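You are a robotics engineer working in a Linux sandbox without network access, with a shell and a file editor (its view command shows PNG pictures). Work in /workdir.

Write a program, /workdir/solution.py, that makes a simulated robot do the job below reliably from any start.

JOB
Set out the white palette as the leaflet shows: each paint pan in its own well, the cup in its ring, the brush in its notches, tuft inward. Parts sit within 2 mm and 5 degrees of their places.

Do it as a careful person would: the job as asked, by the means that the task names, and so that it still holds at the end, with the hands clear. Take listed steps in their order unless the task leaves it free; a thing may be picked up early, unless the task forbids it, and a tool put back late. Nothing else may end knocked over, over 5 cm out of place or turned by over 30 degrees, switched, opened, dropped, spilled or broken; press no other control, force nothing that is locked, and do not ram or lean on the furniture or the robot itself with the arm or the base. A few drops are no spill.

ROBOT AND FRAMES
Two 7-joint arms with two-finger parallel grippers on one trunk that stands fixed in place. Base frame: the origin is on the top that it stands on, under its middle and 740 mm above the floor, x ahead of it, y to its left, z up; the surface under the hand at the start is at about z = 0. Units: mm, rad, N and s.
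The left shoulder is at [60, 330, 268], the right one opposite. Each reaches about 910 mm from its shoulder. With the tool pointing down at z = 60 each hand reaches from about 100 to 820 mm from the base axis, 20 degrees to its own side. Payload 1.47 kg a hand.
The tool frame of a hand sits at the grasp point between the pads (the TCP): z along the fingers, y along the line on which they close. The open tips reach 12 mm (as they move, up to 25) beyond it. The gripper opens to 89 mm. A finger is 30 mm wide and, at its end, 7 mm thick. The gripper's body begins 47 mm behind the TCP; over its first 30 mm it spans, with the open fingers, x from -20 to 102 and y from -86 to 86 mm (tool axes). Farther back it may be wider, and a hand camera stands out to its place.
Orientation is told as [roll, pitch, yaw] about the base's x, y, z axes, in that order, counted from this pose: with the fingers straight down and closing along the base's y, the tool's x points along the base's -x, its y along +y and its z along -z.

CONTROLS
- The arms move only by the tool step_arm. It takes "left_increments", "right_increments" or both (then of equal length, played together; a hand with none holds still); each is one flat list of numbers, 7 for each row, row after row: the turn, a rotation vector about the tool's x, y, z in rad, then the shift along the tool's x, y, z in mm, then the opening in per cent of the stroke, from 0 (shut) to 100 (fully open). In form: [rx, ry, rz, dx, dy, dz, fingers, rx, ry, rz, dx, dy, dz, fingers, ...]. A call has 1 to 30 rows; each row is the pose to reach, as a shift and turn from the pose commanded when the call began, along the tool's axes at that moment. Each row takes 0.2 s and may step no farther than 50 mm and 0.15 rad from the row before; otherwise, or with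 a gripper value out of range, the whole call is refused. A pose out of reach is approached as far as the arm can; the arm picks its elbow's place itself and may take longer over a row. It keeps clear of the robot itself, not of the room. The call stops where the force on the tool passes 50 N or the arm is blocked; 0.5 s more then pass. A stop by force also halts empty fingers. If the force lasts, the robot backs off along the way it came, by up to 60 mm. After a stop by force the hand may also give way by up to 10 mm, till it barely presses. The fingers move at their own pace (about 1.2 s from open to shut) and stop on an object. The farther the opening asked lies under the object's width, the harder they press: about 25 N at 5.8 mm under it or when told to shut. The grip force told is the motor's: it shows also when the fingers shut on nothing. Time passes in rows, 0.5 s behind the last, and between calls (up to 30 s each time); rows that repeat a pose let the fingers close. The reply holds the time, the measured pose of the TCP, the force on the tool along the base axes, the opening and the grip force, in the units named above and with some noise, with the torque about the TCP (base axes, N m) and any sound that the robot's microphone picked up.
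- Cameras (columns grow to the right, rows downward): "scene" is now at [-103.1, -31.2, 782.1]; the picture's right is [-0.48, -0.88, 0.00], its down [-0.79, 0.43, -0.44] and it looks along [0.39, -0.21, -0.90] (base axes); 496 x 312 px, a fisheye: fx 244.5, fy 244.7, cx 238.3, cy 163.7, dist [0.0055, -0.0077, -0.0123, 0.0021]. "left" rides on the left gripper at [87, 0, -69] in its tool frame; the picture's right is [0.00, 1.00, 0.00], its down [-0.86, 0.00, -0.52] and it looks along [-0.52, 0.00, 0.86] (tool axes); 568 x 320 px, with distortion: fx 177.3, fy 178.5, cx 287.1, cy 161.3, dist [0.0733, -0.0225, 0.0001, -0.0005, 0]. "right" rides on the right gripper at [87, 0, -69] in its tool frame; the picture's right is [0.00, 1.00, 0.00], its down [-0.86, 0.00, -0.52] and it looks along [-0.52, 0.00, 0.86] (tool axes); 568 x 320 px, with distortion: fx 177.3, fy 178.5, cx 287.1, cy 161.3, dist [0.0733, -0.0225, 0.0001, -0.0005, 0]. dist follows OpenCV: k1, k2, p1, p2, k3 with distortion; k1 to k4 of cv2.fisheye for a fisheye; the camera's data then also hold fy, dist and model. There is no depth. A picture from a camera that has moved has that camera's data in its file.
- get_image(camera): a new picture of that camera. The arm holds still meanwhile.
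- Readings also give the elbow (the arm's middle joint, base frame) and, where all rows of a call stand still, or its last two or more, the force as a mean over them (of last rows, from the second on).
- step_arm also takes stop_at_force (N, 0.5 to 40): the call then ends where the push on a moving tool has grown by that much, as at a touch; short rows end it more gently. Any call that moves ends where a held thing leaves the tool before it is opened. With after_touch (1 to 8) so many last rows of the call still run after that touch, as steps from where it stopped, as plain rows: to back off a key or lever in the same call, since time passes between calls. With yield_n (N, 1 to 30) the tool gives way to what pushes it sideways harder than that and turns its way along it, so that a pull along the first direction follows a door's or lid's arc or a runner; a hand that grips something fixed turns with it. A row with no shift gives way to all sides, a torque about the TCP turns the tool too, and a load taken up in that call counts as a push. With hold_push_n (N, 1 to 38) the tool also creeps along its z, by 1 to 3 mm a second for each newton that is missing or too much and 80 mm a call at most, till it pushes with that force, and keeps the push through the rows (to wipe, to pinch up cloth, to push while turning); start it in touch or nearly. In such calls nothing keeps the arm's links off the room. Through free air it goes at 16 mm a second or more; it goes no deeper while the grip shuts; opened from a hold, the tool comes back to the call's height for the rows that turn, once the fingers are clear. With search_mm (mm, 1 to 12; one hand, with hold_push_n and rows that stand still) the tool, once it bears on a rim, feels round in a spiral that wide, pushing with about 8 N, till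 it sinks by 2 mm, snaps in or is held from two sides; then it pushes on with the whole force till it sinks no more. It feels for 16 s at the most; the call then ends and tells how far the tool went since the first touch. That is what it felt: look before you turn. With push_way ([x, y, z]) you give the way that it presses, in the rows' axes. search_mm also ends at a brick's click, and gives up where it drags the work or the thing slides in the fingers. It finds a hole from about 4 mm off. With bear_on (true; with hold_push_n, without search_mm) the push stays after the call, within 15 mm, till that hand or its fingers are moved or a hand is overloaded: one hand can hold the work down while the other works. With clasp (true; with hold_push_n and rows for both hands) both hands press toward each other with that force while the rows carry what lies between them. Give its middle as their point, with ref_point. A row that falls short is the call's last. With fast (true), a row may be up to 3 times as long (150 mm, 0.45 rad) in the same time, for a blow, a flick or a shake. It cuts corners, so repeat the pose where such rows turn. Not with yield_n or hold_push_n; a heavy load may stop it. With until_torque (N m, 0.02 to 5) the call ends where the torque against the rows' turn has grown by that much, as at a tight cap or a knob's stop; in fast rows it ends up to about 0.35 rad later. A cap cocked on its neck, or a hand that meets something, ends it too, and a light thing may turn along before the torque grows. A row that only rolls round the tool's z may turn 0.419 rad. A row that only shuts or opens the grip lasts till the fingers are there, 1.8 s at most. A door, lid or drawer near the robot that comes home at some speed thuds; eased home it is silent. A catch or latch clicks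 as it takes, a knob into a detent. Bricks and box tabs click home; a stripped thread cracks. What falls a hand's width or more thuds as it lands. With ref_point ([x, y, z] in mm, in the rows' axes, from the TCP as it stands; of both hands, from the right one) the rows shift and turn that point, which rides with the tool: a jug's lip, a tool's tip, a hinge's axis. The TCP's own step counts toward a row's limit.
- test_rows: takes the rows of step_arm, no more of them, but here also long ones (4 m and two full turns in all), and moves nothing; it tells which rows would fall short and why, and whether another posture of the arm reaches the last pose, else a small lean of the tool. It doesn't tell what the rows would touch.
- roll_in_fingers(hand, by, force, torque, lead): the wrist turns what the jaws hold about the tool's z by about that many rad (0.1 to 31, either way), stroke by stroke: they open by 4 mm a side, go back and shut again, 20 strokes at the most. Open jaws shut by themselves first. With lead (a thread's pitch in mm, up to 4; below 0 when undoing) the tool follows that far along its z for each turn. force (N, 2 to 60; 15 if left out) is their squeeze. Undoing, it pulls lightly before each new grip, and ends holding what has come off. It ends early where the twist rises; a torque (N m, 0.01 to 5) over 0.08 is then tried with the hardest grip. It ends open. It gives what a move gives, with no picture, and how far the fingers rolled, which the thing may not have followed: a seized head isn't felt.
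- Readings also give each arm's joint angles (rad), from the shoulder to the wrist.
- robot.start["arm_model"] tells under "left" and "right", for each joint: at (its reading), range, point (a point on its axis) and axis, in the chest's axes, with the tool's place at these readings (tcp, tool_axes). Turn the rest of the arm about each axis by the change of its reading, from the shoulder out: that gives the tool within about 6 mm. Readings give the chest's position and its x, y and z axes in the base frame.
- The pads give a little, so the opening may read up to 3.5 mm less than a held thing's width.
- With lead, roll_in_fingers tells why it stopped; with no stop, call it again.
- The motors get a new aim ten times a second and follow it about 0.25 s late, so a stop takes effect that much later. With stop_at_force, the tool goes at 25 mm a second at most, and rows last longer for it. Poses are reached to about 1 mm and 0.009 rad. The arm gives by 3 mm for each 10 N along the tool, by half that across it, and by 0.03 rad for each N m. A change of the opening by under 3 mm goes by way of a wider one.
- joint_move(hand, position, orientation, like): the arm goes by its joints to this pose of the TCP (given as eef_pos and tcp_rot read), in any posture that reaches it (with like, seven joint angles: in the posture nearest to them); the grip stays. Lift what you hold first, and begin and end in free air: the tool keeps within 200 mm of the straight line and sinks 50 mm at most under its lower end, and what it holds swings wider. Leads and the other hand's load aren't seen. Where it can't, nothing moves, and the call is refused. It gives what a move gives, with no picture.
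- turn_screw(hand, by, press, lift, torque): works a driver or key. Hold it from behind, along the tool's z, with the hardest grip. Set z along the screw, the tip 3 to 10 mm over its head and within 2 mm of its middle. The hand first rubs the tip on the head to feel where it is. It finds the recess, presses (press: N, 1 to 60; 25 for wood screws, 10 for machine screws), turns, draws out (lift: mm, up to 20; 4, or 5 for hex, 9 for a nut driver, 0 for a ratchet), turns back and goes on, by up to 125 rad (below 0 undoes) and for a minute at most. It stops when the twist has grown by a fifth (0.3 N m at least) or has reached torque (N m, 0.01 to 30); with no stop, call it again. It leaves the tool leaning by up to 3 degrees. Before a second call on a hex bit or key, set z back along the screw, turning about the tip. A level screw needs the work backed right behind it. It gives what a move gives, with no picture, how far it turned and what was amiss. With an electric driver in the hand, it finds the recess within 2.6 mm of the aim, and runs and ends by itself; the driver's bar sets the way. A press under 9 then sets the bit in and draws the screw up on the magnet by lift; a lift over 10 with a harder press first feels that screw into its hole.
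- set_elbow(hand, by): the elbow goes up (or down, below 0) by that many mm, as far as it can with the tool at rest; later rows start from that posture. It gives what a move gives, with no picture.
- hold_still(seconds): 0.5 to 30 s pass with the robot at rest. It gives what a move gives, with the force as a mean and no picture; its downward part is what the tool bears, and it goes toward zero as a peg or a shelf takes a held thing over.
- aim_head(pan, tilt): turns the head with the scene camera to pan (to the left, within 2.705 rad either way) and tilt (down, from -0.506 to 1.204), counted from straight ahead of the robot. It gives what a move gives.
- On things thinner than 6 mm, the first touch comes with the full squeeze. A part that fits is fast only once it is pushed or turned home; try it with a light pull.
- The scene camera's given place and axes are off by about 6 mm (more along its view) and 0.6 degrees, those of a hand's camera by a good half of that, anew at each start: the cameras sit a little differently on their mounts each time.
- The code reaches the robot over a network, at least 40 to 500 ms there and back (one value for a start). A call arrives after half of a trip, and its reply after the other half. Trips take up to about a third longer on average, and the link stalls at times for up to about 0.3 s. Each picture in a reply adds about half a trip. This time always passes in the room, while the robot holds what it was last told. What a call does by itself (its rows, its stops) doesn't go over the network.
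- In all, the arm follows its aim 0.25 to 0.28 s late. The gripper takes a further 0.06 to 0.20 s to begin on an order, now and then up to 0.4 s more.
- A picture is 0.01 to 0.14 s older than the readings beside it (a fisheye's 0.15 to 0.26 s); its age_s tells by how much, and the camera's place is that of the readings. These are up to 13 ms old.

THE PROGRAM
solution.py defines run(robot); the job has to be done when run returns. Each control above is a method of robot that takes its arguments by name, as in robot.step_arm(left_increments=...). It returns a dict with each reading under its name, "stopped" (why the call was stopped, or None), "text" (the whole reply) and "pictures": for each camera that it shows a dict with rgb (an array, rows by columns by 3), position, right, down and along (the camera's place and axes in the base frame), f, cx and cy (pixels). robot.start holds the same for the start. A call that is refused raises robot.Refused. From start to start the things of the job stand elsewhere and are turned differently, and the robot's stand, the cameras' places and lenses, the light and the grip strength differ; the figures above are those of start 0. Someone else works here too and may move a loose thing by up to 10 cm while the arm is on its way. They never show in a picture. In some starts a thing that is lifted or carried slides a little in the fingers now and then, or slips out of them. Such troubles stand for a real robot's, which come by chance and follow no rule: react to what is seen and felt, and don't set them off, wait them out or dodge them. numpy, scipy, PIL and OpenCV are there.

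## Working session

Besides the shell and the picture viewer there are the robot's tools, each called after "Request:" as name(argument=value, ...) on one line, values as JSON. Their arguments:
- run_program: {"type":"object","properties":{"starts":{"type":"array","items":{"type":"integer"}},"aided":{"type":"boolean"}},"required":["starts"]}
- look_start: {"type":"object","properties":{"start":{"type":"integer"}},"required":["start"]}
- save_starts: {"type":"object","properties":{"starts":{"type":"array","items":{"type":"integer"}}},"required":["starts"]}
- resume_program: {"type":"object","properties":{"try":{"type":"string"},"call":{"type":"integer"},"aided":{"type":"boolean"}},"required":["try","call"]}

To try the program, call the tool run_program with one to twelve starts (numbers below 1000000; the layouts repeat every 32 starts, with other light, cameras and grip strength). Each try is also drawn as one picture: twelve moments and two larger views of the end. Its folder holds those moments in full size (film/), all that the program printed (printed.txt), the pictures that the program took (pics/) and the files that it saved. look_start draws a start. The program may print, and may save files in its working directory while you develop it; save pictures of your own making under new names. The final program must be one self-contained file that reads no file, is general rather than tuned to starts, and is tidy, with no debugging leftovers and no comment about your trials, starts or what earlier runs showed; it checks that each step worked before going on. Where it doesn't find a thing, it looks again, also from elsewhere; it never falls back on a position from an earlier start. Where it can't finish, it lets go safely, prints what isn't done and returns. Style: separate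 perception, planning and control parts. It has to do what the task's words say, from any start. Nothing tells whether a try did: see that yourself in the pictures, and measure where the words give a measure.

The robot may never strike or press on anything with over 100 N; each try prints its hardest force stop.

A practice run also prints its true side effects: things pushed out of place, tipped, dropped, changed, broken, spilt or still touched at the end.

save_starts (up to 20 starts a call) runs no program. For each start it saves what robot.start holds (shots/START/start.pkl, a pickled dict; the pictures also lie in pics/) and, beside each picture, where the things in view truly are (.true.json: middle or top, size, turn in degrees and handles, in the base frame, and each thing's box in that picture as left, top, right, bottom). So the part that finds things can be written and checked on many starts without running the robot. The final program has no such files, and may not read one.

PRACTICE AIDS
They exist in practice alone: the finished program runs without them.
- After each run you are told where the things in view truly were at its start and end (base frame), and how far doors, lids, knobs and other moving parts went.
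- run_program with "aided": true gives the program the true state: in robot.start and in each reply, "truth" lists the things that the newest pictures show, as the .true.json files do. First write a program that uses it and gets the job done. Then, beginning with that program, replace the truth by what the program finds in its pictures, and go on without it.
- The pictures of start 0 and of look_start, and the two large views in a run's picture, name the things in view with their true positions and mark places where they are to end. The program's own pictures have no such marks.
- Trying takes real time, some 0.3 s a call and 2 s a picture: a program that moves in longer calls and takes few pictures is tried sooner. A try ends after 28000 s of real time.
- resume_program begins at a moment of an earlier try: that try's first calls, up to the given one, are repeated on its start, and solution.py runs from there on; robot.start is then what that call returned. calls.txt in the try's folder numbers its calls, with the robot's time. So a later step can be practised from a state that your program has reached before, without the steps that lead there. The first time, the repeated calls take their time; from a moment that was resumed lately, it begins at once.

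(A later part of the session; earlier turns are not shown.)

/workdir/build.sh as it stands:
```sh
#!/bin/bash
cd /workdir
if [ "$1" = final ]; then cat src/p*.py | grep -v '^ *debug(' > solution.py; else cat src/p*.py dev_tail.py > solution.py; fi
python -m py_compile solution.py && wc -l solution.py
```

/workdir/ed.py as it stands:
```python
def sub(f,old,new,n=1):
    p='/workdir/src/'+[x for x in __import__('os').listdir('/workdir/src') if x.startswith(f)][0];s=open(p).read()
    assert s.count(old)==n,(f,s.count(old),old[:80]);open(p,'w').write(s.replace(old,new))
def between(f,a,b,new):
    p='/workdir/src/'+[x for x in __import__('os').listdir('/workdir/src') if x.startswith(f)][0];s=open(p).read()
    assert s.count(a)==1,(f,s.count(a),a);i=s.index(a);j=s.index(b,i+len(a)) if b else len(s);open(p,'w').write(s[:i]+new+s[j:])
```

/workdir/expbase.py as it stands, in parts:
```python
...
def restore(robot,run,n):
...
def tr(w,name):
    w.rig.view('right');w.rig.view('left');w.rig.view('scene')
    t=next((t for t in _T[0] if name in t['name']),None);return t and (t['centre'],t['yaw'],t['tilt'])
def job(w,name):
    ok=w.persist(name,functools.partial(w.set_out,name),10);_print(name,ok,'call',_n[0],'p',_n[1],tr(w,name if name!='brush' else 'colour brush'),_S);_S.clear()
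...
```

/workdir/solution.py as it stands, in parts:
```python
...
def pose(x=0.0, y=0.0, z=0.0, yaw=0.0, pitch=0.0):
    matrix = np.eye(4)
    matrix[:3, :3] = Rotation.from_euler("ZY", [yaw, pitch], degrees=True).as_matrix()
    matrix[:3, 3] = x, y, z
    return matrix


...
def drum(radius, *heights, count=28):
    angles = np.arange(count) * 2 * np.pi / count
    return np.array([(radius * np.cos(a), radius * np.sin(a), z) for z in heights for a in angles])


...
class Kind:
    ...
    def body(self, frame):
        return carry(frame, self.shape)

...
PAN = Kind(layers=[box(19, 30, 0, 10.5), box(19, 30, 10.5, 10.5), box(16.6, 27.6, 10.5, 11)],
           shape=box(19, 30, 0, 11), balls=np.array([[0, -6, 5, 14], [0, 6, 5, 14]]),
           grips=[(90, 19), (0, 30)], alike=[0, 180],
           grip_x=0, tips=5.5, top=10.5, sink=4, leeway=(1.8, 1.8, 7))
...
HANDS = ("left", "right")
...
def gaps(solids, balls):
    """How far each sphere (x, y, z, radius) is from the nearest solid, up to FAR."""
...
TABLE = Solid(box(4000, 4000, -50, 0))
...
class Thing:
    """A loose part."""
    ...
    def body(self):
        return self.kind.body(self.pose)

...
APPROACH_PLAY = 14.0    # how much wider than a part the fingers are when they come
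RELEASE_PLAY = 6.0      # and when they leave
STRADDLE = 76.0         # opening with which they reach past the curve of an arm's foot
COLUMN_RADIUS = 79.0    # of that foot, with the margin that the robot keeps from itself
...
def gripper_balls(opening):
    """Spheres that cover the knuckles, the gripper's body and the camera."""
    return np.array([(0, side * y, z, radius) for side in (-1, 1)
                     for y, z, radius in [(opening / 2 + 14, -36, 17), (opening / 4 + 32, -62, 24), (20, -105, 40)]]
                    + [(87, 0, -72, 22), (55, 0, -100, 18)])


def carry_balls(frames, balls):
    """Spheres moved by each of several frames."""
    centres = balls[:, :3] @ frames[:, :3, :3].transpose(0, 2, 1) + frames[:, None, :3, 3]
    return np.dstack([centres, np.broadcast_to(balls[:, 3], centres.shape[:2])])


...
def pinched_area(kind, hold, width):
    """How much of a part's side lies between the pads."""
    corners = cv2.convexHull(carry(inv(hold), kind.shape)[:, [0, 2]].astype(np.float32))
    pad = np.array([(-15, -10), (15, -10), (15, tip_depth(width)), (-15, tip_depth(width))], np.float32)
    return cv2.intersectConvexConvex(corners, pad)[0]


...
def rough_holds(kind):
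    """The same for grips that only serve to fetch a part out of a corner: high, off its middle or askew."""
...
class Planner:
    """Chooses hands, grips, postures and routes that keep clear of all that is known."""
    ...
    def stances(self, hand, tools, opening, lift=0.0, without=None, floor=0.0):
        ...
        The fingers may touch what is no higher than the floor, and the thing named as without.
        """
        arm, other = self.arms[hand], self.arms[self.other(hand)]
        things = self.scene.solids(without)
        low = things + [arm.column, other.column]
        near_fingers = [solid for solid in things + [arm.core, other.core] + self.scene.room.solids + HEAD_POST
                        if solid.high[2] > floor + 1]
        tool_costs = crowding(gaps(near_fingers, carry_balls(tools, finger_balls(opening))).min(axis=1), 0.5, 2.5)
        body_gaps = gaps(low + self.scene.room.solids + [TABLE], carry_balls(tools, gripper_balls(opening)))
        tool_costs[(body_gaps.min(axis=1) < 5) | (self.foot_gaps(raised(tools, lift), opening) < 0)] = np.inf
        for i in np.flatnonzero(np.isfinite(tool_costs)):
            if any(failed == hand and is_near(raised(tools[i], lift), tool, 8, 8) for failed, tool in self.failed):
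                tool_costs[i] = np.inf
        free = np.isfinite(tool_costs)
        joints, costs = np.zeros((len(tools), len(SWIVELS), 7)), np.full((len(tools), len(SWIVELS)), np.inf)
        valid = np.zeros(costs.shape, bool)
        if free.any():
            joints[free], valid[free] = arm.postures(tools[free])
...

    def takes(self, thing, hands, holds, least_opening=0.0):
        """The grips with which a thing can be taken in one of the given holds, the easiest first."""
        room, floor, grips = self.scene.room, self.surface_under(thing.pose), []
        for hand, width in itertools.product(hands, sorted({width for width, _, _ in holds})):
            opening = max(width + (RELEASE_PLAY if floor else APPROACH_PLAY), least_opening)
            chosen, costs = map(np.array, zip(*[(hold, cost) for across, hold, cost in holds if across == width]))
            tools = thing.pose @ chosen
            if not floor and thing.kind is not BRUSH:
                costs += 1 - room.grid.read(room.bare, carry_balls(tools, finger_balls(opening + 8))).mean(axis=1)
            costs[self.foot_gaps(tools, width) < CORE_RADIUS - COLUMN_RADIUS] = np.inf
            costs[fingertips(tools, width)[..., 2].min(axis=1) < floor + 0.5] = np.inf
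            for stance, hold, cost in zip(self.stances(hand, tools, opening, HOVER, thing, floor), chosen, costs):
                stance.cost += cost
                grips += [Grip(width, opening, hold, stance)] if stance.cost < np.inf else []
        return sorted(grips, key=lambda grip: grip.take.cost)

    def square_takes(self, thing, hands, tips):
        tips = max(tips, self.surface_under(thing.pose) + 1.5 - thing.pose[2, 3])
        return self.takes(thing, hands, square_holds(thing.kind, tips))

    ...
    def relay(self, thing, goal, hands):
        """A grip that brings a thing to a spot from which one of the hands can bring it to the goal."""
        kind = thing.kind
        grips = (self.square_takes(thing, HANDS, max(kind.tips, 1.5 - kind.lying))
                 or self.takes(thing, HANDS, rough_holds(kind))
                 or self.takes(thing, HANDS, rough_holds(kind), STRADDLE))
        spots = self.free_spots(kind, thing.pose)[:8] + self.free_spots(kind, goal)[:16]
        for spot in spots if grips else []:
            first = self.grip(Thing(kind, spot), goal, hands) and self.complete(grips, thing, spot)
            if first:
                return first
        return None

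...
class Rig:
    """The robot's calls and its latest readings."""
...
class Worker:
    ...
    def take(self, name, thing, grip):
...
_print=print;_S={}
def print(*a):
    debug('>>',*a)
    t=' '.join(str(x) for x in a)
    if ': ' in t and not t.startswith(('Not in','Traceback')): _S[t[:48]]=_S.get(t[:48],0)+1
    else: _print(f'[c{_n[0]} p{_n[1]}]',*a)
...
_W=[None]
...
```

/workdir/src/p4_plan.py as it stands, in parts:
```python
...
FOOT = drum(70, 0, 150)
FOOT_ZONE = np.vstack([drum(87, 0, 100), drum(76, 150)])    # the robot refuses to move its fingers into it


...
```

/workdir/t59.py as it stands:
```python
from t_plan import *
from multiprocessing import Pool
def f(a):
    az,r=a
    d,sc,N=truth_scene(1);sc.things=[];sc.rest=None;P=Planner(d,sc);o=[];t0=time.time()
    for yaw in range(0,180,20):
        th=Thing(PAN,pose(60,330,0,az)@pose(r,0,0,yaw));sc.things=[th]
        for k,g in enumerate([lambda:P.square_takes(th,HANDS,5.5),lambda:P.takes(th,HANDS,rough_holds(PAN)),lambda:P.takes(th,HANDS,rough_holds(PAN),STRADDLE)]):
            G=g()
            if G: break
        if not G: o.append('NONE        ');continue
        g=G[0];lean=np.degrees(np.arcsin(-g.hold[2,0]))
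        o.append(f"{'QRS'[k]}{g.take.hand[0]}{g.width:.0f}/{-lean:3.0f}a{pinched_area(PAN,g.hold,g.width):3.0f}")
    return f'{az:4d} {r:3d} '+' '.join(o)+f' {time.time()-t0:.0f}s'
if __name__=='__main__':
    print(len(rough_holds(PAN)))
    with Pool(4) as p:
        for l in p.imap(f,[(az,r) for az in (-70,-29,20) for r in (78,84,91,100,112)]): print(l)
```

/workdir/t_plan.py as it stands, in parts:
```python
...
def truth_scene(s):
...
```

```bash
cd /workdir; cat > e13.py <<'EOF'
from ed import *
sub('p4','''STRADDLE = 76.0         # opening with which they reach past the curve of an arm's foot''','''STRADDLES = (68, 88)    # openings with which they reach past the curve of an arm's foot''')
sub('p4','''        grips = (self.square_takes(thing, HANDS, max(kind.tips, 1.5 - kind.lying))
                 or self.takes(thing, HANDS, rough_holds(kind))
                 or self.takes(thing, HANDS, rough_holds(kind), STRADDLE))
''','''        grips = self.square_takes(thing, HANDS, max(kind.tips, 1.5 - kind.lying))
        for opening in (0, *STRADDLES):
            grips = grips or self.takes(thing, HANDS, rough_holds(kind), opening)
''')
EOF
python e13.py
sed -i "s/lambda:P.takes(th,HANDS,rough_holds(PAN),STRADDLE)/lambda:P.takes(th,HANDS,rough_holds(PAN),68),lambda:P.takes(th,HANDS,rough_holds(PAN),88)/; s/'QRS'/'QRST'/; s/(-70,-29,20) for r in (78,84,91,100,112)/(-29,30) for r in (78,82,86,91)/; s/Pool(4)/Pool(2)/" t59.py; OMP_NUM_THREADS=1 python t59.py
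cat > exp11.py <<'EOF'

def run(robot):
    w=restore(robot,'036_start33',30)
    job(w,'pink')
EOF
./build.sh; cat expbase.py exp11.py >> solution.py; grep -n "^118\b\|^ *118\b" runs/036_start33/calls.txt | head -2; python rep.py 036_start33 | head -12
```

```text
956
 -29  78 Sr30/ 70a 34 NONE         NONE         NONE         Sr19/ 70a 30 Sr19/ 70a 30 NONE         NONE         NONE         5s
 -29  82 Sr30/ 70a 34 Tr30/ 70a 34 NONE         NONE         Sr19/ 70a 53 Sr19/ 70a 53 NONE         NONE         Tr30/ 70a 34 5s
 -29  86 Sr30/ 70a 63 Tr34/ 70a112 Tr35/ 70a108 Tr31/-12a171 Rr19/ 70a 30 Rr19/ 70a 30 Tr31/-12a171 Tr35/ 70a108 Tr35/ 70a108 5s
 -29  91 Rr30/ 70a 34 Sr30/ 70a 34 Sr35/-12a125 Sr19/ 70a 30 Rr19/ 70a 53 Rr19/ 70a 53 Sl19/ 70a 30 Sr35/-12a125 Sr30/ 70a 34 4s
  30  78 Sl30/ 70a 34 NONE         NONE         NONE         Sl19/ 70a 30 Sl19/ 70a 30 NONE         NONE         NONE         7s
  30  82 Sl30/ 70a 34 Tl30/ 70a 34 NONE         NONE         Sl19/ 70a 53 Sl19/ 70a 53 NONE         NONE         Tl30/ 70a 34 6s
  30  86 Sl30/ 70a 63 Tl35/ 70a108 Tl35/ 70a108 Tl19/ 70a 30 Rl19/ 70a 30 Rl19/ 70a 30 NONE         Tl35/ 70a108 Tl34/ 70a112 6s
  30  91 Rl30/ 70a 34 Sl30/ 70a 34 Tl35/ 70a108 Sl19/ 70a 30 Rl19/ 70a 53 Rl19/ 70a 53 Tl35/ 70a117 Tl35/ 70a108 Sl30/ 70a 34 5s
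2385 solution.py
118:118 251.9 s step_arm
== 036_start33
c55 p22 survey ['left', 'right'] [245.1  26.7] 179.27850838834894   14 []
c55 p22 yellow [140, 218, 0] r w19 l12 | -0.2,0.4,2.9>-0.7,0.4,-0.1 FIT(0.2,,0.3,,0.)
c76 p25 orange [260, 162, 0] r w30 l0 | -0.3,0.5,0.1 FIT(-0.1,,-0.3,,0.)
c94 p28 red [250, -226, 0] l w30 l0 | 0.,-0.2,2.7>-0.2,0.1,-0.1 FIT(0.,,,-0.5,,0.)
c117 p31 pink [140, 286, 0] r w30 l62
c126 p32 TEST right hand would fall short: row 1, 2, 3 (row 1: the arm would meet the robot's body; short by 5.0 mm and 0.0 rad; another po
c126 p32 >> pink: the grip is out of reach
c126 p32 pink [141, 286, 0] r w30 l70
c132 p33 TEST right hand would fall short: row 1, 2, 3 (row 1: the arm would meet the robot's body; short by 16.0 mm and 0.0 rad; no clear 
c132 p33 >> pink: the grip is out of reach
c132 p33 pink [140, 286, 0] l w30 l62
```

```bash
cd /workdir; cat > e14.py <<'EOF'
from ed import *
sub('p4','''        grips = self.square_takes(thing, HANDS, max(kind.tips, 1.5 - kind.lying))
        for opening in (0, *STRADDLES):
            grips = grips or self.takes(thing, HANDS, rough_holds(kind), opening)
''','''        grips = (self.square_takes(thing, HANDS, max(kind.tips, 1.5 - kind.lying))
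                 or self.takes(thing, HANDS, rough_holds(kind), STRADDLES))
''')
sub('p4','''holds, least_opening=0.0):''','''holds, straddles=()):''')
sub('p4','''        for hand, width in itertools.product(hands, sorted({width for width, _, _ in holds})):
            opening = max(width + (RELEASE_PLAY if floor else APPROACH_PLAY), least_opening)
''','''        widths = sorted({width for width, _, _ in holds})
        for hand, width, straddle in itertools.product(hands, widths, (0, *straddles)):
            opening = max(width + (RELEASE_PLAY if floor else APPROACH_PLAY), straddle)
''')
sub('p4','''                stance.cost += cost
''','''                stance.cost += cost + straddle / 60
''')
EOF
python e14.py
cat > t59.py <<'EOF'
from t_plan import *
from multiprocessing import Pool
def f(a):
    az,r=a
    d,sc,N=truth_scene(1);sc.things=[];sc.rest=None;P=Planner(d,sc);o=[];t0=time.time()
    for yaw in range(0,180,20):
        th=Thing(PAN,pose(60,330,0,az)@pose(r,0,0,yaw));sc.things=[th]
        G=P.square_takes(th,HANDS,5.5) or P.takes(th,HANDS,rough_holds(PAN),STRADDLES)
        if not G: o.append('NONE           ');continue
        g=G[0];lean=np.degrees(np.arcsin(-g.hold[2,0]))
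        o.append(f"{g.opening:.0f}{g.take.hand[0]}{g.width:.0f}/{-lean:3.0f}a{pinched_area(PAN,g.hold,g.width):3.0f}")
    return f'{az:4d} {r:3d} '+' '.join(o)+f' {time.time()-t0:.0f}s'
if __name__=='__main__':
    with Pool(2) as p:
        for l in p.imap(f,[(az,r) for az in (-29,30) for r in (82,86,91,100)]): print(l)
EOF
OMP_NUM_THREADS=1 python t59.py; ./build.sh; cat expbase.py exp11.py >> solution.py
```

```text
 -29  82 88r30/ 62a 65 88r30/ 70a 34 NONE            NONE            88r19/ 62a 73 88r19/ 62a 73 NONE            NONE            88r30/ 70a 34 7s
 -29  86 88r30/ 62a 82 88r34/ 70a112 88r35/ 70a108 88r31/-12a171 88r19/ 62a 86 88r19/ 62a 86 88r31/-12a171 88r35/ 70a108 88r35/ 70a108 7s
 -29  91 88r30/-20a 74 88r34/-12a115 88r35/ 62a 91 88r31/-12a171 88r19/ 62a 91 88r19/ 62a 91 88r31/-12a171 88r35/-12a125 88r34/-12a115 8s
 -29 100 44r30/ 62a 46 88r34/-20a117 49r35/-12a149 88r31/-20a118 33r19/-12a107 33r19/-12a107 88r31/-20a118 49r35/-12a113 48r34/-12a115 8s
  30  82 88l30/ 70a 85 88l30/ 70a 34 NONE            NONE            88l19/ 70a 92 88l19/ 70a 92 NONE            NONE            88l30/ 70a 34 6s
  30  86 88l30/ 70a 85 88l35/ 70a108 88l35/ 70a108 88l19/ 70a 30 88l19/ 70a106 88l19/ 70a106 NONE            88l35/ 70a108 88l34/ 70a112 6s
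  30  91 88l30/ 70a 85 88l30/ 70a 63 88l35/ 70a108 88l19/ 70a 53 88l19/ 70a106 88l19/ 70a106 88l35/ 70a117 88l35/ 70a108 88l30/ 70a 63 7s
  30 100 88l30/-28a 87 88l30/ 70a 85 88l35/-28a 91 88l19/ 70a 92 88l19/ 62a 91 68l19/ 70a106 88l35/ 62a 91 88l35/ 62a 91 88l30/ 62a 82 8s
2385 solution.py
```

Request:
resume_program(try="036_start33", call=118, aided=true)

```text
start 33: the program ran to its end; ended at 361 s after 64 calls; force stops 0; side effects: none; picture: runs/039_start33/film.png
truly, at the start (base frame, mm): watercolour palette middle [244.0, 27.0, 15.0], turned 179.0 degrees; yellow paint pan middle [140.0, 218.0, 6.0], turned -106.0 degrees; orange paint pan middle [259.0, 162.0, 6.0], turned 179.0 degrees; red paint pan middle [249.0, -226.0, 6.0], turned 147.0 degrees; pink paint pan middle [140.0, 286.0, 6.0], turned 168.0 degrees; purple paint pan middle [289.0, -127.0, 6.0], turned 9.0 degrees; blue paint pan middle [120.0, -203.0, 6.0], turned 121.0 degrees; teal paint pan middle [371.0, -266.0, 6.0], turned 135.0 degrees; green paint pan middle [193.0, -112.0, 6.0], turned -121.0 degrees; beige paint pan middle [257.0, 366.0, 6.0], turned 159.0 degrees; brown paint pan middle [240.0, 276.0, 6.0], turned -107.0 degrees; grey paint pan middle [363.0, 250.0, 6.0], turned -151.0 degrees; black paint pan middle [436.0, -188.0, 6.0], turned -129.0 degrees; small water cup middle [322.0, 382.0, 17.0], turned -94.0 degrees; watercolour brush middle [347.0, -149.0, 15.0], turned 0.0 degrees; palette leaflet middle [555.0, 69.0, 133.0], turned -79.0 degrees
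truly, at the end (base frame, mm): watercolour palette middle [244.0, 27.0, 15.0], turned 179.0 degrees; yellow paint pan middle [356.0, 25.0, 18.0], turned -1.0 degrees; orange paint pan middle [324.0, 26.0, 18.0], turned 179.0 degrees; red paint pan middle [290.0, 27.0, 18.0], turned 179.0 degrees; pink paint pan middle [257.0, 26.0, 18.0], turned -1.0 degrees; purple paint pan middle [289.0, -127.0, 6.0], turned 9.0 degrees; blue paint pan middle [120.0, -203.0, 6.0], turned 121.0 degrees; teal paint pan middle [371.0, -266.0, 6.0], turned 135.0 degrees; green paint pan middle [193.0, -112.0, 6.0], turned -121.0 degrees; beige paint pan middle [257.0, 366.0, 6.0], turned 159.0 degrees; brown paint pan middle [240.0, 276.0, 6.0], turned -107.0 degrees; grey paint pan middle [363.0, 250.0, 6.0], turned -151.0 degrees; black paint pan middle [436.0, -188.0, 6.0], turned -129.0 degrees; small water cup middle [322.0, 382.0, 17.0], turned -94.0 degrees; watercolour brush middle [347.0, -149.0, 15.0], turned 0.0 degrees; brush rest middle [347.0, -163.0, 9.0], turned -90.0 degrees
pink True call 61 p 6 ([257.0, 26.0, 18.0], -1.0, 0) {'pink: the grip is out of reach': 1, 'pink: the fingers did not close on it': 1}
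```

```bash
cd /workdir; cat runs/039_start33/debug.txt | cut -c1-330; sed -n 1,30p runs/039_start33/moves.txt | cut -c1-130
```

```text
[c0 p0] TAKE pink [140.2 286.    0. ] 167 right w 34.0 lean 12 cost 9.8 0.1 things 11
[c8 p1] TEST right hand would fall short: row 1, 2, 3 (row 1: the arm would meet the robot's body; short by 10.0 mm and 0.0 rad; no clear posture reaches the last pose from here; it does with the tool turned by [-0.07, 0.244, 0.035] rad about the base axes)
[c8 p1] >> pink: the grip is out of reach
[c8 p1] TAKE pink [140.6 285.7   0. ] 168 right w 34.0 lean 20 cost 10.1 0.1 things 11
[c18 p2] >> pink: the fingers did not close on it
[c22 p2] REFUSED joint_move it found no way there; nothing [175.9 265.3 225.6] [1.45, 0.55, 0.0, 1.3, -0.18, 1.38, 2.01]
[c24 p2] REFUSED joint_move it found no way there; nothing [175.9 265.3 225.6] [1.45, 0.55, 0.0, 1.3, -0.18, 1.38, 2.01]
[c25 p2] REFUSED joint_move it found no way there; nothing [170.6 263.3 213.5] [1.4, 0.52, -0.0, 1.37, -0.04, 1.3, 1.9]
[c26 p2] REFUSED joint_move it found no way there; nothing [169.  262.8 209.1] [1.38, 0.5, -0.0, 1.41, 0.04, 1.27, 1.84]
[c29 p2] REFUSED joint_move it found no way there; nothing [170.6 263.3 213.5] [1.4, 0.52, -0.0, 1.37, -0.04, 1.3, 1.9]
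[c30 p2] TEST right hand would fall short: row 1 (row 1: the arm would meet the other arm; short by 6.0 mm and 0.087 rad; no clear posture reaches the last pose from here; it does with the tool turned by [0.122, 0.227, -0.017] rad about the base axes)
[c35 p3] TAKE pink [191.4 274.    0. ] 168 right w 30 lean 0 cost 0.5 0.6 things 11
[c53 p5] seat pink (0, 0)
[c56 p5] lower [-0.4  0.5  3.4]
[c57 p5] press [0.3, -0.2, 5.8] None
[c58 p5] pressed [-0.8  0.8 -0.2] 0.1 [0.5, 1.5, 0.5]
[c61 p6] fit pink 1 (array([0. , 0.7, 0. ]), array([0.7, 0.6]), 0.9, True, [[147, 143, 146], [185, 168, 175], [190, 100, 140]])
[c1 p0] t257.1 step_arm right [359.7, -330.1, 370.0] w88.4 F[-0.9, 0.5, -0.4] q[0.012, -0.588, -0.009, 2.164, -0.003, 1.566, 0.005
[c2 p0] t258.8 joint_move left [393.9, 164.5, 235.1] w36.2 F[-0.5, 0.1, -0.7] q[0.483, -0.332, -0.021, 2.356, -0.007, 1.114, 0.452
[c3 p0] t260.3 joint_move left [360.2, 330.2, 369.8] w36.2 F[-0.4, -0.4, -0.3] q[0.003, -0.588, -0.003, 2.164, 0.0, 1.564, 0.0] dq
[c4 p0] t263.0 joint_move right [424.0, -16.8, 273.2] w88.4 F[0.2, 1.0, -0.1] q[0.613, -0.003, 0.04, 1.922, 0.136, 1.213, 0.801] d
[c5 p0] t265.8 joint_move right [184.6, 262.5, 84.7] w88.4 F[0.2, 0.3, -1.1] q[1.29, 0.583, 0.016, 1.677, 0.26, 0.853, 1.613] dq0.
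[c6 p0] t267.4 step_arm right [149.8, 280.4, 83.9] w88.4 F[0.3, 0.2, 0.8] q[1.346, 0.613, 0.026, 1.635, 0.248, 0.852, 1.686] dq0.0
[c9 p1] t273.4 step_arm right [148.8, 281.3, 85.3] w88.4 F[-0.3, 0.8, -0.7] q[1.347, 0.613, 0.026, 1.632, 0.246, 0.855, 1.688] dq0
[c10 p1] t275.1 step_arm right [183.7, 261.0, 83.5] w88.4 F[-0.7, -0.2, 0.4] q[1.286, 0.579, 0.021, 1.688, 0.258, 0.845, 1.614] dq
[c11 p1] t276.3 joint_move right [178.8, 264.6, 85.4] w88.4 F[-0.2, -0.1, 0.0] q[1.278, 0.581, -0.007, 1.695, 0.469, 0.855, 1.442]
[c12 p1] t277.9 step_arm right [144.0, 284.4, 85.4] w88.4 F[-0.8, -0.4, 0.1] q[1.332, 0.613, 0.007, 1.651, 0.454, 0.845, 1.517] dq
[c15 p2] t282.6 step_arm right [143.9, 284.2, 42.7] w88.4 F[0.7, 0.3, 0.7] q[1.323, 0.686, 0.026, 1.662, 0.475, 0.764, 1.478] dq0.
[c16 p2] t284.4 step_arm right [143.7, 285.0, 30.4] w88.4 F[-0.6, 0.2, -0.4] q[1.321, 0.71, 0.031, 1.658, 0.48, 0.744, 1.47] dq0.0
[c17 p2] t287.0 step_arm right [143.6, 284.9, 30.2] w0.0 F[0.8, 0.7, 0.2] q[1.321, 0.71, 0.031, 1.658, 0.48, 0.744, 1.47] dq0.00  
[c18 p2] t289.6 step_arm right [143.5, 284.7, 30.3] w88.4 F[0.0, -0.2, 0.2] q[1.321, 0.71, 0.031, 1.66, 0.48, 0.744, 1.47] dq0.00 
[c19 p2] t291.6 step_arm right [144.3, 283.6, 91.2] w88.4 F[-0.4, 0.9, 0.4] q[1.325, 0.6, 0.016, 1.655, 0.445, 0.852, 1.524] dq0.0
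[c20 p2] t293.5 step_arm right [178.0, 263.8, 90.1] w88.4 F[0.7, 0.0, 0.8] q[1.265, 0.571, 0.01, 1.7, 0.454, 0.86, 1.452] dq0.00  
[c21 p2] t294.8 joint_move right [178.6, 263.7, 201.0] w88.4 F[-0.9, 0.3, 0.1] q[1.26, 0.431, -0.002, 1.59, 0.391, 1.091, 1.559] d
[c23 p2] t296.4 joint_move right [168.6, 262.4, 206.0] w88.4 F[-0.7, 0.2, -0.1] q[1.356, 0.487, -0.003, 1.447, 0.108, 1.23, 1.787]
[c28 p2] t298.8 step_arm right [169.5, 262.2, 207.6] w88.4 F[-0.3, -0.5, -1.1] q[1.382, 0.501, -0.016, 1.415, 0.059, 1.262, 1.82] 
[c31 p2] t302.5 joint_move right [159.1, 114.0, 334.5] w88.4 F[0.3, -0.2, 0.6] q[1.169, -0.195, 0.051, 1.995, 0.288, 1.229, 0.333]
[c32 p2] t305.2 joint_move right [112.8, -24.5, 336.1] w88.4 F[-0.6, 0.2, -0.4] q[1.091, -0.894, 0.002, 2.58, 0.489, 1.187, -1.129
[c33 p2] t306.8 joint_move right [146.5, 113.8, 323.1] w88.4 F[0.4, 0.7, 0.2] q[1.143, -0.356, 0.047, 2.272, 0.574, 0.951, -1.187]
[c34 p2] t308.4 joint_move right [160.3, 252.3, 226.1] w88.4 F[-0.3, 0.4, -0.1] q[1.18, 0.178, 0.131, 1.976, 0.586, 0.679, -1.194]
[c36 p3] t312.3 step_arm right [160.3, 252.2, 226.1] w44.3 F[0.4, -0.1, -0.2] q[1.182, 0.178, 0.131, 1.979, 0.588, 0.675, -1.194] 
[c37 p3] t314.1 joint_move left [319.8, 179.7, 370.0] w36.2 F[-0.5, 0.4, 0.7] q[0.501, -0.588, 0.016, 2.162, 0.009, 1.566, -0.007]
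[c38 p3] t318.6 joint_move right [125.9, -26.9, 195.5] w44.3 F[0.0, 0.4, -0.5] q[1.299, -0.522, 0.056, 2.62, 0.031, 1.044, 1.548] 
[c39 p3] t320.4 joint_move right [161.1, 136.0, 188.5] w44.3 F[0.2, -0.1, -0.6] q[1.25, 0.068, 0.108, 2.079, -0.009, 0.998, 1.58] 
[c40 p3] t322.1 joint_move right [192.1, 274.2, 85.2] w44.3 F[0.4, -0.2, -0.1] q[1.346, 0.654, 0.014, 1.538, -0.01, 0.955, 1.578] 
[c43 p4] t326.3 step_arm right [190.9, 273.7, 42.7] w44.3 F[-0.4, 0.2, 0.2] q[1.342, 0.714, 0.017, 1.574, -0.012, 0.85, 1.573] dq0
[c44 p4] t328.1 step_arm right [192.6, 273.5, 30.1] w44.3 F[-0.2, 0.7, 0.1] q[1.34, 0.735, 0.017, 1.574, -0.014, 0.827, 1.571] dq0
```

```bash
cd /workdir; cat > e15.py <<'EOF'
from ed import *
sub('p4','''FOOT_ZONE = np.vstack([drum(87, 0, 100), drum(76, 150)])    # the robot refuses to move its fingers into it
''','''FOOT_ZONE = drum(87, 0, 150)    # the robot refuses to move a gripper into it; only the camera may enter
''')
sub('p4','''        body_gaps = gaps(low + self.scene.room.solids + [TABLE], carry_balls(tools, gripper_balls(opening)))
''','''        body = carry_balls(tools, gripper_balls(opening))
        body_gaps = np.c_[gaps(low + self.scene.room.solids + [TABLE], body), gaps(self.foot_zones, body[:, :-2])]
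''')
EOF
python e15.py;OMP_NUM_THREADS=1 python t59.py
cat > exp11.py <<'EOF'

_sf=Rig.set_fingers
def _sf2(self,hand,op):
    if op==0: _print('before',tr(_W[0],'pink'))
    _sf(self,hand,op)
    if op==0: _print('after',tr(_W[0],'pink'),self.opening(hand))
Rig.set_fingers=_sf2
def run(robot):
    w=restore(robot,'036_start33',30)
    job(w,'pink')
EOF
./build.sh; cat expbase.py exp11.py >> solution.py
```

```text
 -29  82 88r30/ 62a 65 88r30/ 70a 34 NONE            NONE            88r19/ 62a 73 88r19/ 62a 73 NONE            NONE            88r30/ 70a 34 7s
 -29  86 88r30/ 62a 82 88r34/ 70a112 88r35/ 70a108 88r19/ 70a 30 88r19/ 62a 86 88r19/ 62a 86 88l19/ 70a 30 88r35/ 70a108 88r35/ 70a108 7s
 -29  91 88r30/-20a 74 88r34/ 62a 91 88r35/ 62a 91 88r19/ 70a 53 88r19/ 62a 91 88r19/ 62a 91 88l19/ 70a 53 88r35/ 55a 81 88r30/ 70a 63 7s
 -29 100 44r30/ 62a 46 88r34/-20a117 49r35/-12a125 88r31/-20a118 33r19/-12a107 33r19/-12a107 88r31/-20a118 49r35/-12a113 88r34/-20a117 9s
  30  82 88l30/ 70a 85 88l30/ 70a 34 NONE            NONE            88l19/ 70a 92 88l19/ 70a 92 NONE            NONE            88l30/ 70a 34 6s
  30  86 88l30/ 70a 85 88l35/ 70a108 88l35/ 70a108 88l19/ 70a 30 88l19/ 70a106 88l19/ 70a106 NONE            88l35/ 70a108 88l34/ 70a112 6s
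  30  91 88l30/ 70a 85 88l30/ 70a 63 88l35/ 70a108 88l19/ 70a 53 88l19/ 70a106 88l19/ 70a106 88l35/ 70a117 88l35/ 70a108 88l30/ 70a 63 8s
  30 100 88l30/-28a 87 88l30/ 70a 85 88l35/-28a 91 88l19/ 70a 92 88l19/ 62a 91 68l19/ 70a106 88l35/ 62a 91 88l35/ 62a 91 88l30/ 62a 82 8s
2386 solution.py
```

Request:
resume_program(try="036_start33", call=118, aided=true)

```text
start 33: the program ran to its end; ended at 545 s after 201 calls; force stops 0; side effects: none; picture: runs/040_start33/film.png
truly, at the start (base frame, mm): watercolour palette middle [244.0, 27.0, 15.0], turned 179.0 degrees; yellow paint pan middle [140.0, 218.0, 6.0], turned -106.0 degrees; orange paint pan middle [259.0, 162.0, 6.0], turned 179.0 degrees; red paint pan middle [249.0, -226.0, 6.0], turned 147.0 degrees; pink paint pan middle [140.0, 286.0, 6.0], turned 168.0 degrees; purple paint pan middle [289.0, -127.0, 6.0], turned 9.0 degrees; blue paint pan middle [120.0, -203.0, 6.0], turned 121.0 degrees; teal paint pan middle [371.0, -266.0, 6.0], turned 135.0 degrees; green paint pan middle [193.0, -112.0, 6.0], turned -121.0 degrees; beige paint pan middle [257.0, 366.0, 6.0], turned 159.0 degrees; brown paint pan middle [240.0, 276.0, 6.0], turned -107.0 degrees; grey paint pan middle [363.0, 250.0, 6.0], turned -151.0 degrees; black paint pan middle [436.0, -188.0, 6.0], turned -129.0 degrees; small water cup middle [322.0, 382.0, 17.0], turned -94.0 degrees; watercolour brush middle [347.0, -149.0, 15.0], turned 0.0 degrees; palette leaflet middle [555.0, 69.0, 133.0], turned -79.0 degrees
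truly, at the end (base frame, mm): watercolour palette middle [244.0, 27.0, 15.0], turned 179.0 degrees; yellow paint pan middle [356.0, 25.0, 18.0], turned -1.0 degrees; orange paint pan middle [324.0, 26.0, 18.0], turned 179.0 degrees; red paint pan middle [290.0, 27.0, 18.0], turned 179.0 degrees; pink paint pan middle [257.0, 26.0, 18.0], turned 179.0 degrees; purple paint pan middle [289.0, -127.0, 6.0], turned 9.0 degrees; blue paint pan middle [120.0, -203.0, 6.0], turned 121.0 degrees; teal paint pan middle [371.0, -266.0, 6.0], turned 135.0 degrees; green paint pan middle [193.0, -112.0, 6.0], turned -121.0 degrees; beige paint pan middle [257.0, 366.0, 6.0], turned 159.0 degrees; brown paint pan middle [240.0, 276.0, 6.0], turned -107.0 degrees; grey paint pan middle [363.0, 250.0, 6.0], turned -151.0 degrees; black paint pan middle [436.0, -188.0, 6.0], turned -129.0 degrees; small water cup middle [322.0, 382.0, 17.0], turned -94.0 degrees; watercolour brush middle [347.0, -149.0, 15.0], turned 0.0 degrees; brush rest middle [347.0, -163.0, 9.0], turned -90.0 degrees
before ([140.0, 286.0, 6.0], 168.0, 0)
after ([140.0, 286.0, 6.0], 168.0, 0) 30.3
before ([274.0, 184.0, 6.0], 166.0, 180)
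after ([274.0, 184.0, 6.0], 166.0, 180) 0.0
before ([274.0, 184.0, 6.0], 166.0, 180)
after ([274.0, 183.0, 6.0], 166.0, 180) 29.7
before ([341.0, 176.0, 10.0], 91.0, 90)
after ([341.0, 176.0, 10.0], 73.0, 90) 29.8
before ([258.0, 180.0, 6.0], 180.0, 0)
after ([258.0, 179.0, 6.0], -180.0, 0) 30.0
pink True call 198 p 49 ([257.0, 26.0, 18.0], 179.0, 0) {'pink: the arm did not get through': 3, 'pink: it is no longer there': 1, 'pink: the fingers did not close on it': 1}
```

```bash
cd /workdir; cat runs/040_start33/debug.txt | cut -c1-230; sed -n 1,45p runs/040_start33/moves.txt | cut -c1-100
```

```text
[c0 p0] TAKE pink [140.2 286.    0. ] 167 right w 30.0 lean 62 cost 10.4 1.2 things 11
[c24 p7] REFUSED joint_move it found no way there; nothing [ 216.6 -116.6   90.5] [0.75, 0.38, 0.49, 2.2, -0.42, 1.62, -0.02]
[c27 p7] REFUSED joint_move it found no way there; nothing [242.1 180.   82.2] [0.85, 0.81, 0.9, 1.95, -1.64, 1.66, 2.52]
[c29 p7] REFUSED joint_move it found no way there; nothing [242.1 180.   82.2] [0.85, 0.81, 0.9, 1.95, -1.64, 1.66, 2.52]
[c31 p7] REFUSED joint_move it found no way there; nothing [242.1 180.   82.2] [0.85, 0.81, 0.9, 1.95, -1.64, 1.66, 2.52]
[c32 p7] REFUSED joint_move it found no way there; nothing [258.8 134.3  74.5] [0.86, 0.75, 0.82, 1.97, -1.48, 1.64, 2.2]
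[c35 p7] REFUSED joint_move it found no way there; nothing [242.1 180.   82.2] [0.85, 0.81, 0.9, 1.95, -1.64, 1.66, 2.52]
[c39 p8] STOP step_arm right [242.2, 179.8, 51.7] stopped in row 5 (right hand): the arm was blocked (arm near the robot's body); the commanded pose is now the measured o
[c41 p8] TAKE pink [260.9 179.8   0. ] 0 right w 30 lean 0 cost 0.1 0.6 things 11
[c43 p8] REFUSED joint_move it found no way there; nothing [249.2 149.8  43.7] [1.62, 0.54, -0.27, 1.94, -0.51, 0.88, 1.79]
[c44 p8] REFUSED joint_move it found no way there; nothing [250.3 155.8  52.8] [1.84, 0.59, -0.4, 1.96, -0.76, 0.92, 2.08]
[c45 p8] REFUSED joint_move it found no way there; nothing [248.4 165.4  64.4] [1.95, 0.62, -0.47, 1.97, -0.89, 0.94, 2.23]
[c46 p8] REFUSED joint_move it found no way there; nothing [246.1 171.8  71.9] [2.0, 0.63, -0.51, 1.97, -0.95, 0.95, 2.3]
[c47 p8] TEST right hand would fall short: row 1 (row 1: the arm would meet the other arm; short by 12.0 mm and 0.087 rad; no clear posture reaches the last pose from here; it does with the tool turned by [0.14, 0.0, 0.227] rad ab
[c47 p8] >> pink: the arm did not get through
[c47 p8] TAKE pink [260.9 179.8   0. ] 0 right w 30 lean 0 cost 0.1 0.6 things 11
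[c49 p8] REFUSED joint_move it found no way there; nothing [249.1 149.8  43.8] [1.62, 0.54, -0.27, 1.94, -0.51, 0.88, 0.22]
[c50 p8] REFUSED joint_move it found no way there; nothing [250.3 155.8  52.8] [1.84, 0.59, -0.4, 1.96, -0.76, 0.92, 1.3]
[c51 p8] REFUSED joint_move it found no way there; nothing [248.3 165.4  64.4] [1.95, 0.62, -0.47, 1.97, -0.89, 0.94, 1.84]
[c52 p8] REFUSED joint_move it found no way there; nothing [246.1 171.8  71.9] [2.0, 0.63, -0.51, 1.97, -0.95, 0.95, 2.11]
[c53 p8] TEST right hand would fall short: row 3 (row 3: the arm would meet the other arm; short by 6.0 mm and 0.105 rad; no clear posture reaches the last pose from here; it does with the tool turned by [0.14, 0.052, 0.209] rad a
[c53 p8] >> pink: the arm did not get through
[c53 p8] TAKE pink [260.9 179.8   0. ] 0 right w 19 lean 0 cost 0.1 1.4 things 11
[c55 p8] REFUSED joint_move it found no way there; nothing [249.2 149.8  43.9] [1.62, 0.54, -0.27, 1.94, -0.51, 0.88, 1.0]
[c56 p8] REFUSED joint_move it found no way there; nothing [250.3 155.8  52.9] [1.84, 0.59, -0.4, 1.96, -0.76, 0.92, 1.69]
[c57 p8] REFUSED joint_move it found no way there; nothing [248.4 165.4  64.5] [1.95, 0.62, -0.47, 1.97, -0.89, 0.94, 2.03]
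[c58 p8] REFUSED joint_move it found no way there; nothing [246.1 171.8  71.9] [2.0, 0.63, -0.51, 1.97, -0.95, 0.95, 2.21]
[c59 p8] TEST right hand would fall short: row 1, 2 (row 1: the arm would meet the other arm; short by 6.0 mm and 0.07 rad; no clear posture reaches the last pose from here; it does with the tool turned by [0.14, 0.035, 0.227] rad
[c59 p8] >> pink: the arm did not get through
[c59 p8] TAKE pink [260.9 179.8   0. ] 0 left w 30 lean 0 cost 0.9 0.6 things 11
[c61 p8] REFUSED joint_move it found no way there; nothing [413.5  -5.7 169.7] [1.37, 0.23, -0.36, 2.04, -0.68, 1.16, 1.58]
[c68 p9] >> pink: it is no longer there
[c79 p13] toppled 1.0 0 [223.  194.7   0. ] (array([223.2, 195.8,   0.1]), np.float64(-13.962120924752229), [[73.0, 75.0, 71.0], [206.0, 205.0, 206.0]])
[c79 p13] TAKE pink [223.2 195.8   0. ] -14 right w 30.0 lean 25 cost 3.4 3.5 things 11
[c93 p20] >> pink: the fingers did not close on it
[c104 p24] toppled 1.0 0 [272.1 181.3   0. ] (array([274.6, 183.4,  -0.2]), np.float64(165.992768063774), [[111.0, 114.0, 112.0], [194.0, 194.0, 193.0]])
[c104 p24] TAKE pink [274.6 183.4   0. ] -14 right w 30.0 lean 25 cost 3.4 3.7 things 11
[c128 p32] STOP step_arm right [340.5, 155.1, 31.3] stopped in row 5 (right hand): the force on the tool changed by as much as was asked; the commanded pose now lies on the
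[c130 p32] TAKE pink [340.5 181.2   0. ] 90 right w 30.0 lean 25 cost 3.7 1.7 things 11
[c151 p39] REFUSED joint_move it found no way there; nothing [238.8 180.   76.6] [0.88, 0.86, 0.9, 1.93, -1.69, 1.73, 2.55]
[c152 p39] REFUSED joint_move it found no way there; nothing [271.3  90.3 104. ] [0.96, 0.61, 0.68, 2.02, -1.31, 1.66, 1.83]
[c154 p39] REFUSED joint_move it found no way there; nothing [271.3  90.3 104. ] [0.96, 0.61, 0.68, 2.02, -1.31, 1.66, 1.83]
[c156 p39] REFUSED joint_move it found no way there; nothing [271.3  90.3 104. ] [0.96, 0.61, 0.68, 2.02, -1.31, 1.66, 1.83]
[c159 p39] REFUSED joint_move it found no way there; nothing [238.8 180.   76.6] [0.88, 0.86, 0.9, 1.93, -1.69, 1.73, 2.55]
[c161 p39] REFUSED joint_move it found no way there; nothing [238.8 180.   76.6] [0.88, 0.86, 0.9, 1.93, -1.69, 1.73, 2.55]
[c163 p39] REFUSED joint_move it found no way there; nothing [238.8 180.   76.6] [0.88, 0.86, 0.9, 1.93, -1.69, 1.73, 2.55]
[c170 p40] TAKE pink [258.9 180.2   0. ] 0 right w 30 lean 12 cost 1.1 0.4 things 11
[c192 p48] seat pink (0, 0)
[c195 p48] lower [-0.1 -0.1 -0.1]
[c198 p49] fit pink 1 (array([0.3, 0.7, 0. ]), array([0.8, 0.1]), 0.94, True, [[119, 116, 118], [174, 150, 161], [171, 93, 128]])
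[c1 p0] t258.1 step_arm right [359.7, -330.1, 370.0] w88.4 F[-0.9, 0.5, -0.4] q[0.012, -0.588, -0.00
[c2 p0] t259.6 joint_move left [393.7, 165.0, 234.4] w36.2 F[-0.6, 0.4, -0.7] q[0.483, -0.33, -0.024
[c3 p0] t261.3 joint_move left [360.1, 330.1, 369.9] w36.2 F[-0.4, -0.4, -0.3] q[0.0, -0.588, -0.002
[c4 p0] t264.3 joint_move right [403.2, -6.5, 285.6] w88.4 F[0.0, 0.6, 0.0] q[0.515, 0.161, -0.007, 
[c5 p0] t266.7 joint_move right [192.8, 264.4, 112.0] w88.4 F[0.1, 0.2, 0.1] q[0.976, 0.899, 0.058, 
[c6 p0] t267.8 joint_move right [193.7, 264.8, 82.8] w88.4 F[0.2, 0.4, -0.2] q[0.97, 0.955, 0.066, 1
[c7 p0] t269.2 step_arm right [157.6, 281.5, 82.3] w88.4 F[-0.1, 0.1, -0.5] q[1.016, 0.944, 0.099, 1
[c10 p1] t273.9 step_arm right [157.6, 282.1, 38.0] w88.4 F[-0.7, -0.2, 0.4] q[1.014, 1.04, 0.11, 1.
[c11 p1] t275.5 step_arm right [158.9, 282.0, 27.5] w88.4 F[0.4, -0.2, 0.0] q[1.035, 1.059, 0.075, 1
[c15 p4] t279.3 step_arm right [158.8, 282.0, 27.6] w30.3 F[0.1, 0.3, -0.1] q[1.035, 1.059, 0.075, 1
[c19 p7] t282.0 step_arm right [194.0, 264.0, 33.0] w30.3 F[0.0, -0.3, -0.9] q[0.976, 1.054, 0.065, 
[c20 p7] t283.6 step_arm right [195.0, 264.9, 81.8] w30.3 F[-0.5, -0.2, -0.5] q[0.962, 0.958, 0.077,
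[c21 p7] t285.5 joint_move left [305.8, 502.2, 370.1] w36.2 F[0.9, 0.7, 0.2] q[-0.63, -0.59, 0.012, 
[c22 p7] t287.5 joint_move right [193.2, 126.8, 164.7] w30.3 F[0.1, 0.3, -1.0] q[0.827, 0.454, 0.056
[c23 p7] t289.3 joint_move right [128.6, -27.8, 191.9] w30.3 F[-0.1, -0.7, 0.3] q[0.723, -0.049, 0.0
[c25 p7] t292.0 joint_move right [137.1, -115.9, 122.7] w30.3 F[-0.3, 0.3, -1.2] q[0.806, 0.168, 0.1
[c26 p7] t294.4 joint_move right [217.2, -116.3, 90.5] w30.3 F[-0.5, 0.7, -0.5] q[0.75, 0.38, 0.489,
[c28 p7] t297.1 joint_move right [273.8, 1.9, 72.2] w30.3 F[0.7, 0.0, 0.6] q[0.829, 0.586, 0.661, 2.
[c30 p7] t299.1 joint_move right [270.1, 88.5, 71.3] w30.3 F[0.5, 0.2, -0.8] q[0.869, 0.682, 0.742, 
[c34 p7] t302.7 step_arm right [258.7, 134.5, 74.6] w30.3 F[-0.7, -0.1, -0.2] q[1.665, 0.557, -0.126
[c37 p7] t305.5 step_arm right [242.2, 179.6, 81.8] w30.3 F[-0.3, -0.9, 0.8] q[2.065, 0.641, -0.552,
[c39 p8] t309.6 step_arm right [242.2, 179.8, 51.7] w30.3 F[-0.3, -0.4, 0.4] q[2.044, 0.719, -0.529,
[c40 p8] t311.2 step_arm right [242.1, 179.7, 51.6] w36.1 F[0.4, -0.7, -0.1] q[2.044, 0.719, -0.529,
[c41 p8] t312.8 step_arm right [242.4, 179.5, 80.6] w36.1 F[0.4, 0.7, 0.8] q[2.054, 0.646, -0.539, 1
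[c42 p8] t314.8 step_arm right [242.4, 179.4, 80.2] w43.8 F[-0.7, -0.6, 0.3] q[2.054, 0.646, -0.539,
[c48 p8] t318.1 step_arm right [242.4, 179.4, 80.2] w43.8 F[-0.4, -0.6, 0.4] q[2.054, 0.646, -0.539,
[c54 p8] t322.0 step_arm right [242.4, 179.4, 80.2] w33.2 F[0.8, -0.2, -0.9] q[2.054, 0.646, -0.539,
[c60 p8] t325.8 step_arm left [305.7, 502.4, 370.0] w44.0 F[0.4, -0.2, -0.1] q[-0.628, -0.592, 0.01,
[c62 p8] t328.5 joint_move right [346.7, 94.8, 123.3] w33.2 F[0.4, -0.3, -0.1] q[1.698, 0.438, -0.43
[c63 p8] t329.9 joint_move right [413.3, -6.0, 169.9] w33.2 F[0.0, -0.4, 0.2] q[1.342, 0.23, -0.33, 
[c64 p8] t331.8 joint_move right [439.0, -204.5, 273.2] w33.2 F[0.3, -0.4, 1.4] q[0.663, -0.176, -0.
[c65 p8] t333.7 joint_move right [359.6, -330.3, 370.1] w33.2 F[0.0, -0.4, -0.6] q[0.002, -0.59, -0.
[c66 p8] t336.1 joint_move left [368.1, 326.1, 220.5] w44.0 F[-1.1, -0.8, 0.9] q[-0.009, -0.557, 0.0
[c67 p8] t338.5 joint_move left [261.0, 179.4, 85.2] w44.0 F[0.0, 0.5, -0.1] q[0.66, -0.529, -0.021,
[c69 p9] t341.9 joint_move left [243.7, 179.1, 159.9] w44.0 F[0.1, 0.0, 0.5] q[0.607, -0.623, -0.017
[c71 p10] t348.4 joint_move left [360.2, 329.9, 370.2] w44.0 F[-0.6, 0.0, -0.8] q[-0.005, -0.586, 0.
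[c72 p10] t351.1 joint_move right [407.6, -57.7, 286.8] w33.2 F[0.5, -0.4, -0.4] q[0.565, -0.136, 0.
[c73 p10] t353.0 joint_move right [225.3, 191.9, 147.5] w33.2 F[-0.9, 0.0, 0.0] q[1.124, 0.318, 0.05
[c75 p11] t357.3 joint_move right [233.9, 184.7, 143.9] w33.2 F[0.7, 0.6, -0.6] q[1.19, 0.325, 0.009
[c76 p11] t360.2 joint_move right [247.1, 180.4, 144.3] w33.2 F[0.3, -0.3, 0.4] q[1.244, 0.33, -0.02
[c78 p12] t363.7 joint_move right [235.9, 220.5, 144.4] w33.2 F[0.2, -0.2, 0.0] q[1.251, 0.428, 0.01
[c80 p13] t367.6 step_arm right [236.1, 220.4, 144.6] w43.9 F[0.6, -0.8, 1.0] q[1.251, 0.428, 0.012,
[c81 p13] t369.6 joint_move right [234.2, 192.8, 86.1] w43.9 F[-0.5, -0.7, 0.5] q[1.093, 0.515, 0.00
[c84 p14] t374.0 step_arm right [234.7, 193.6, 42.2] w43.9 F[1.2, -0.6, 0.2] q[1.086, 0.602, 0.024, 
[c85 p14] t375.6 step_arm right [235.0, 193.6, 30.5] w43.9 F[-0.5, 0.4, -0.5] q[1.082, 0.623, 0.028,
```

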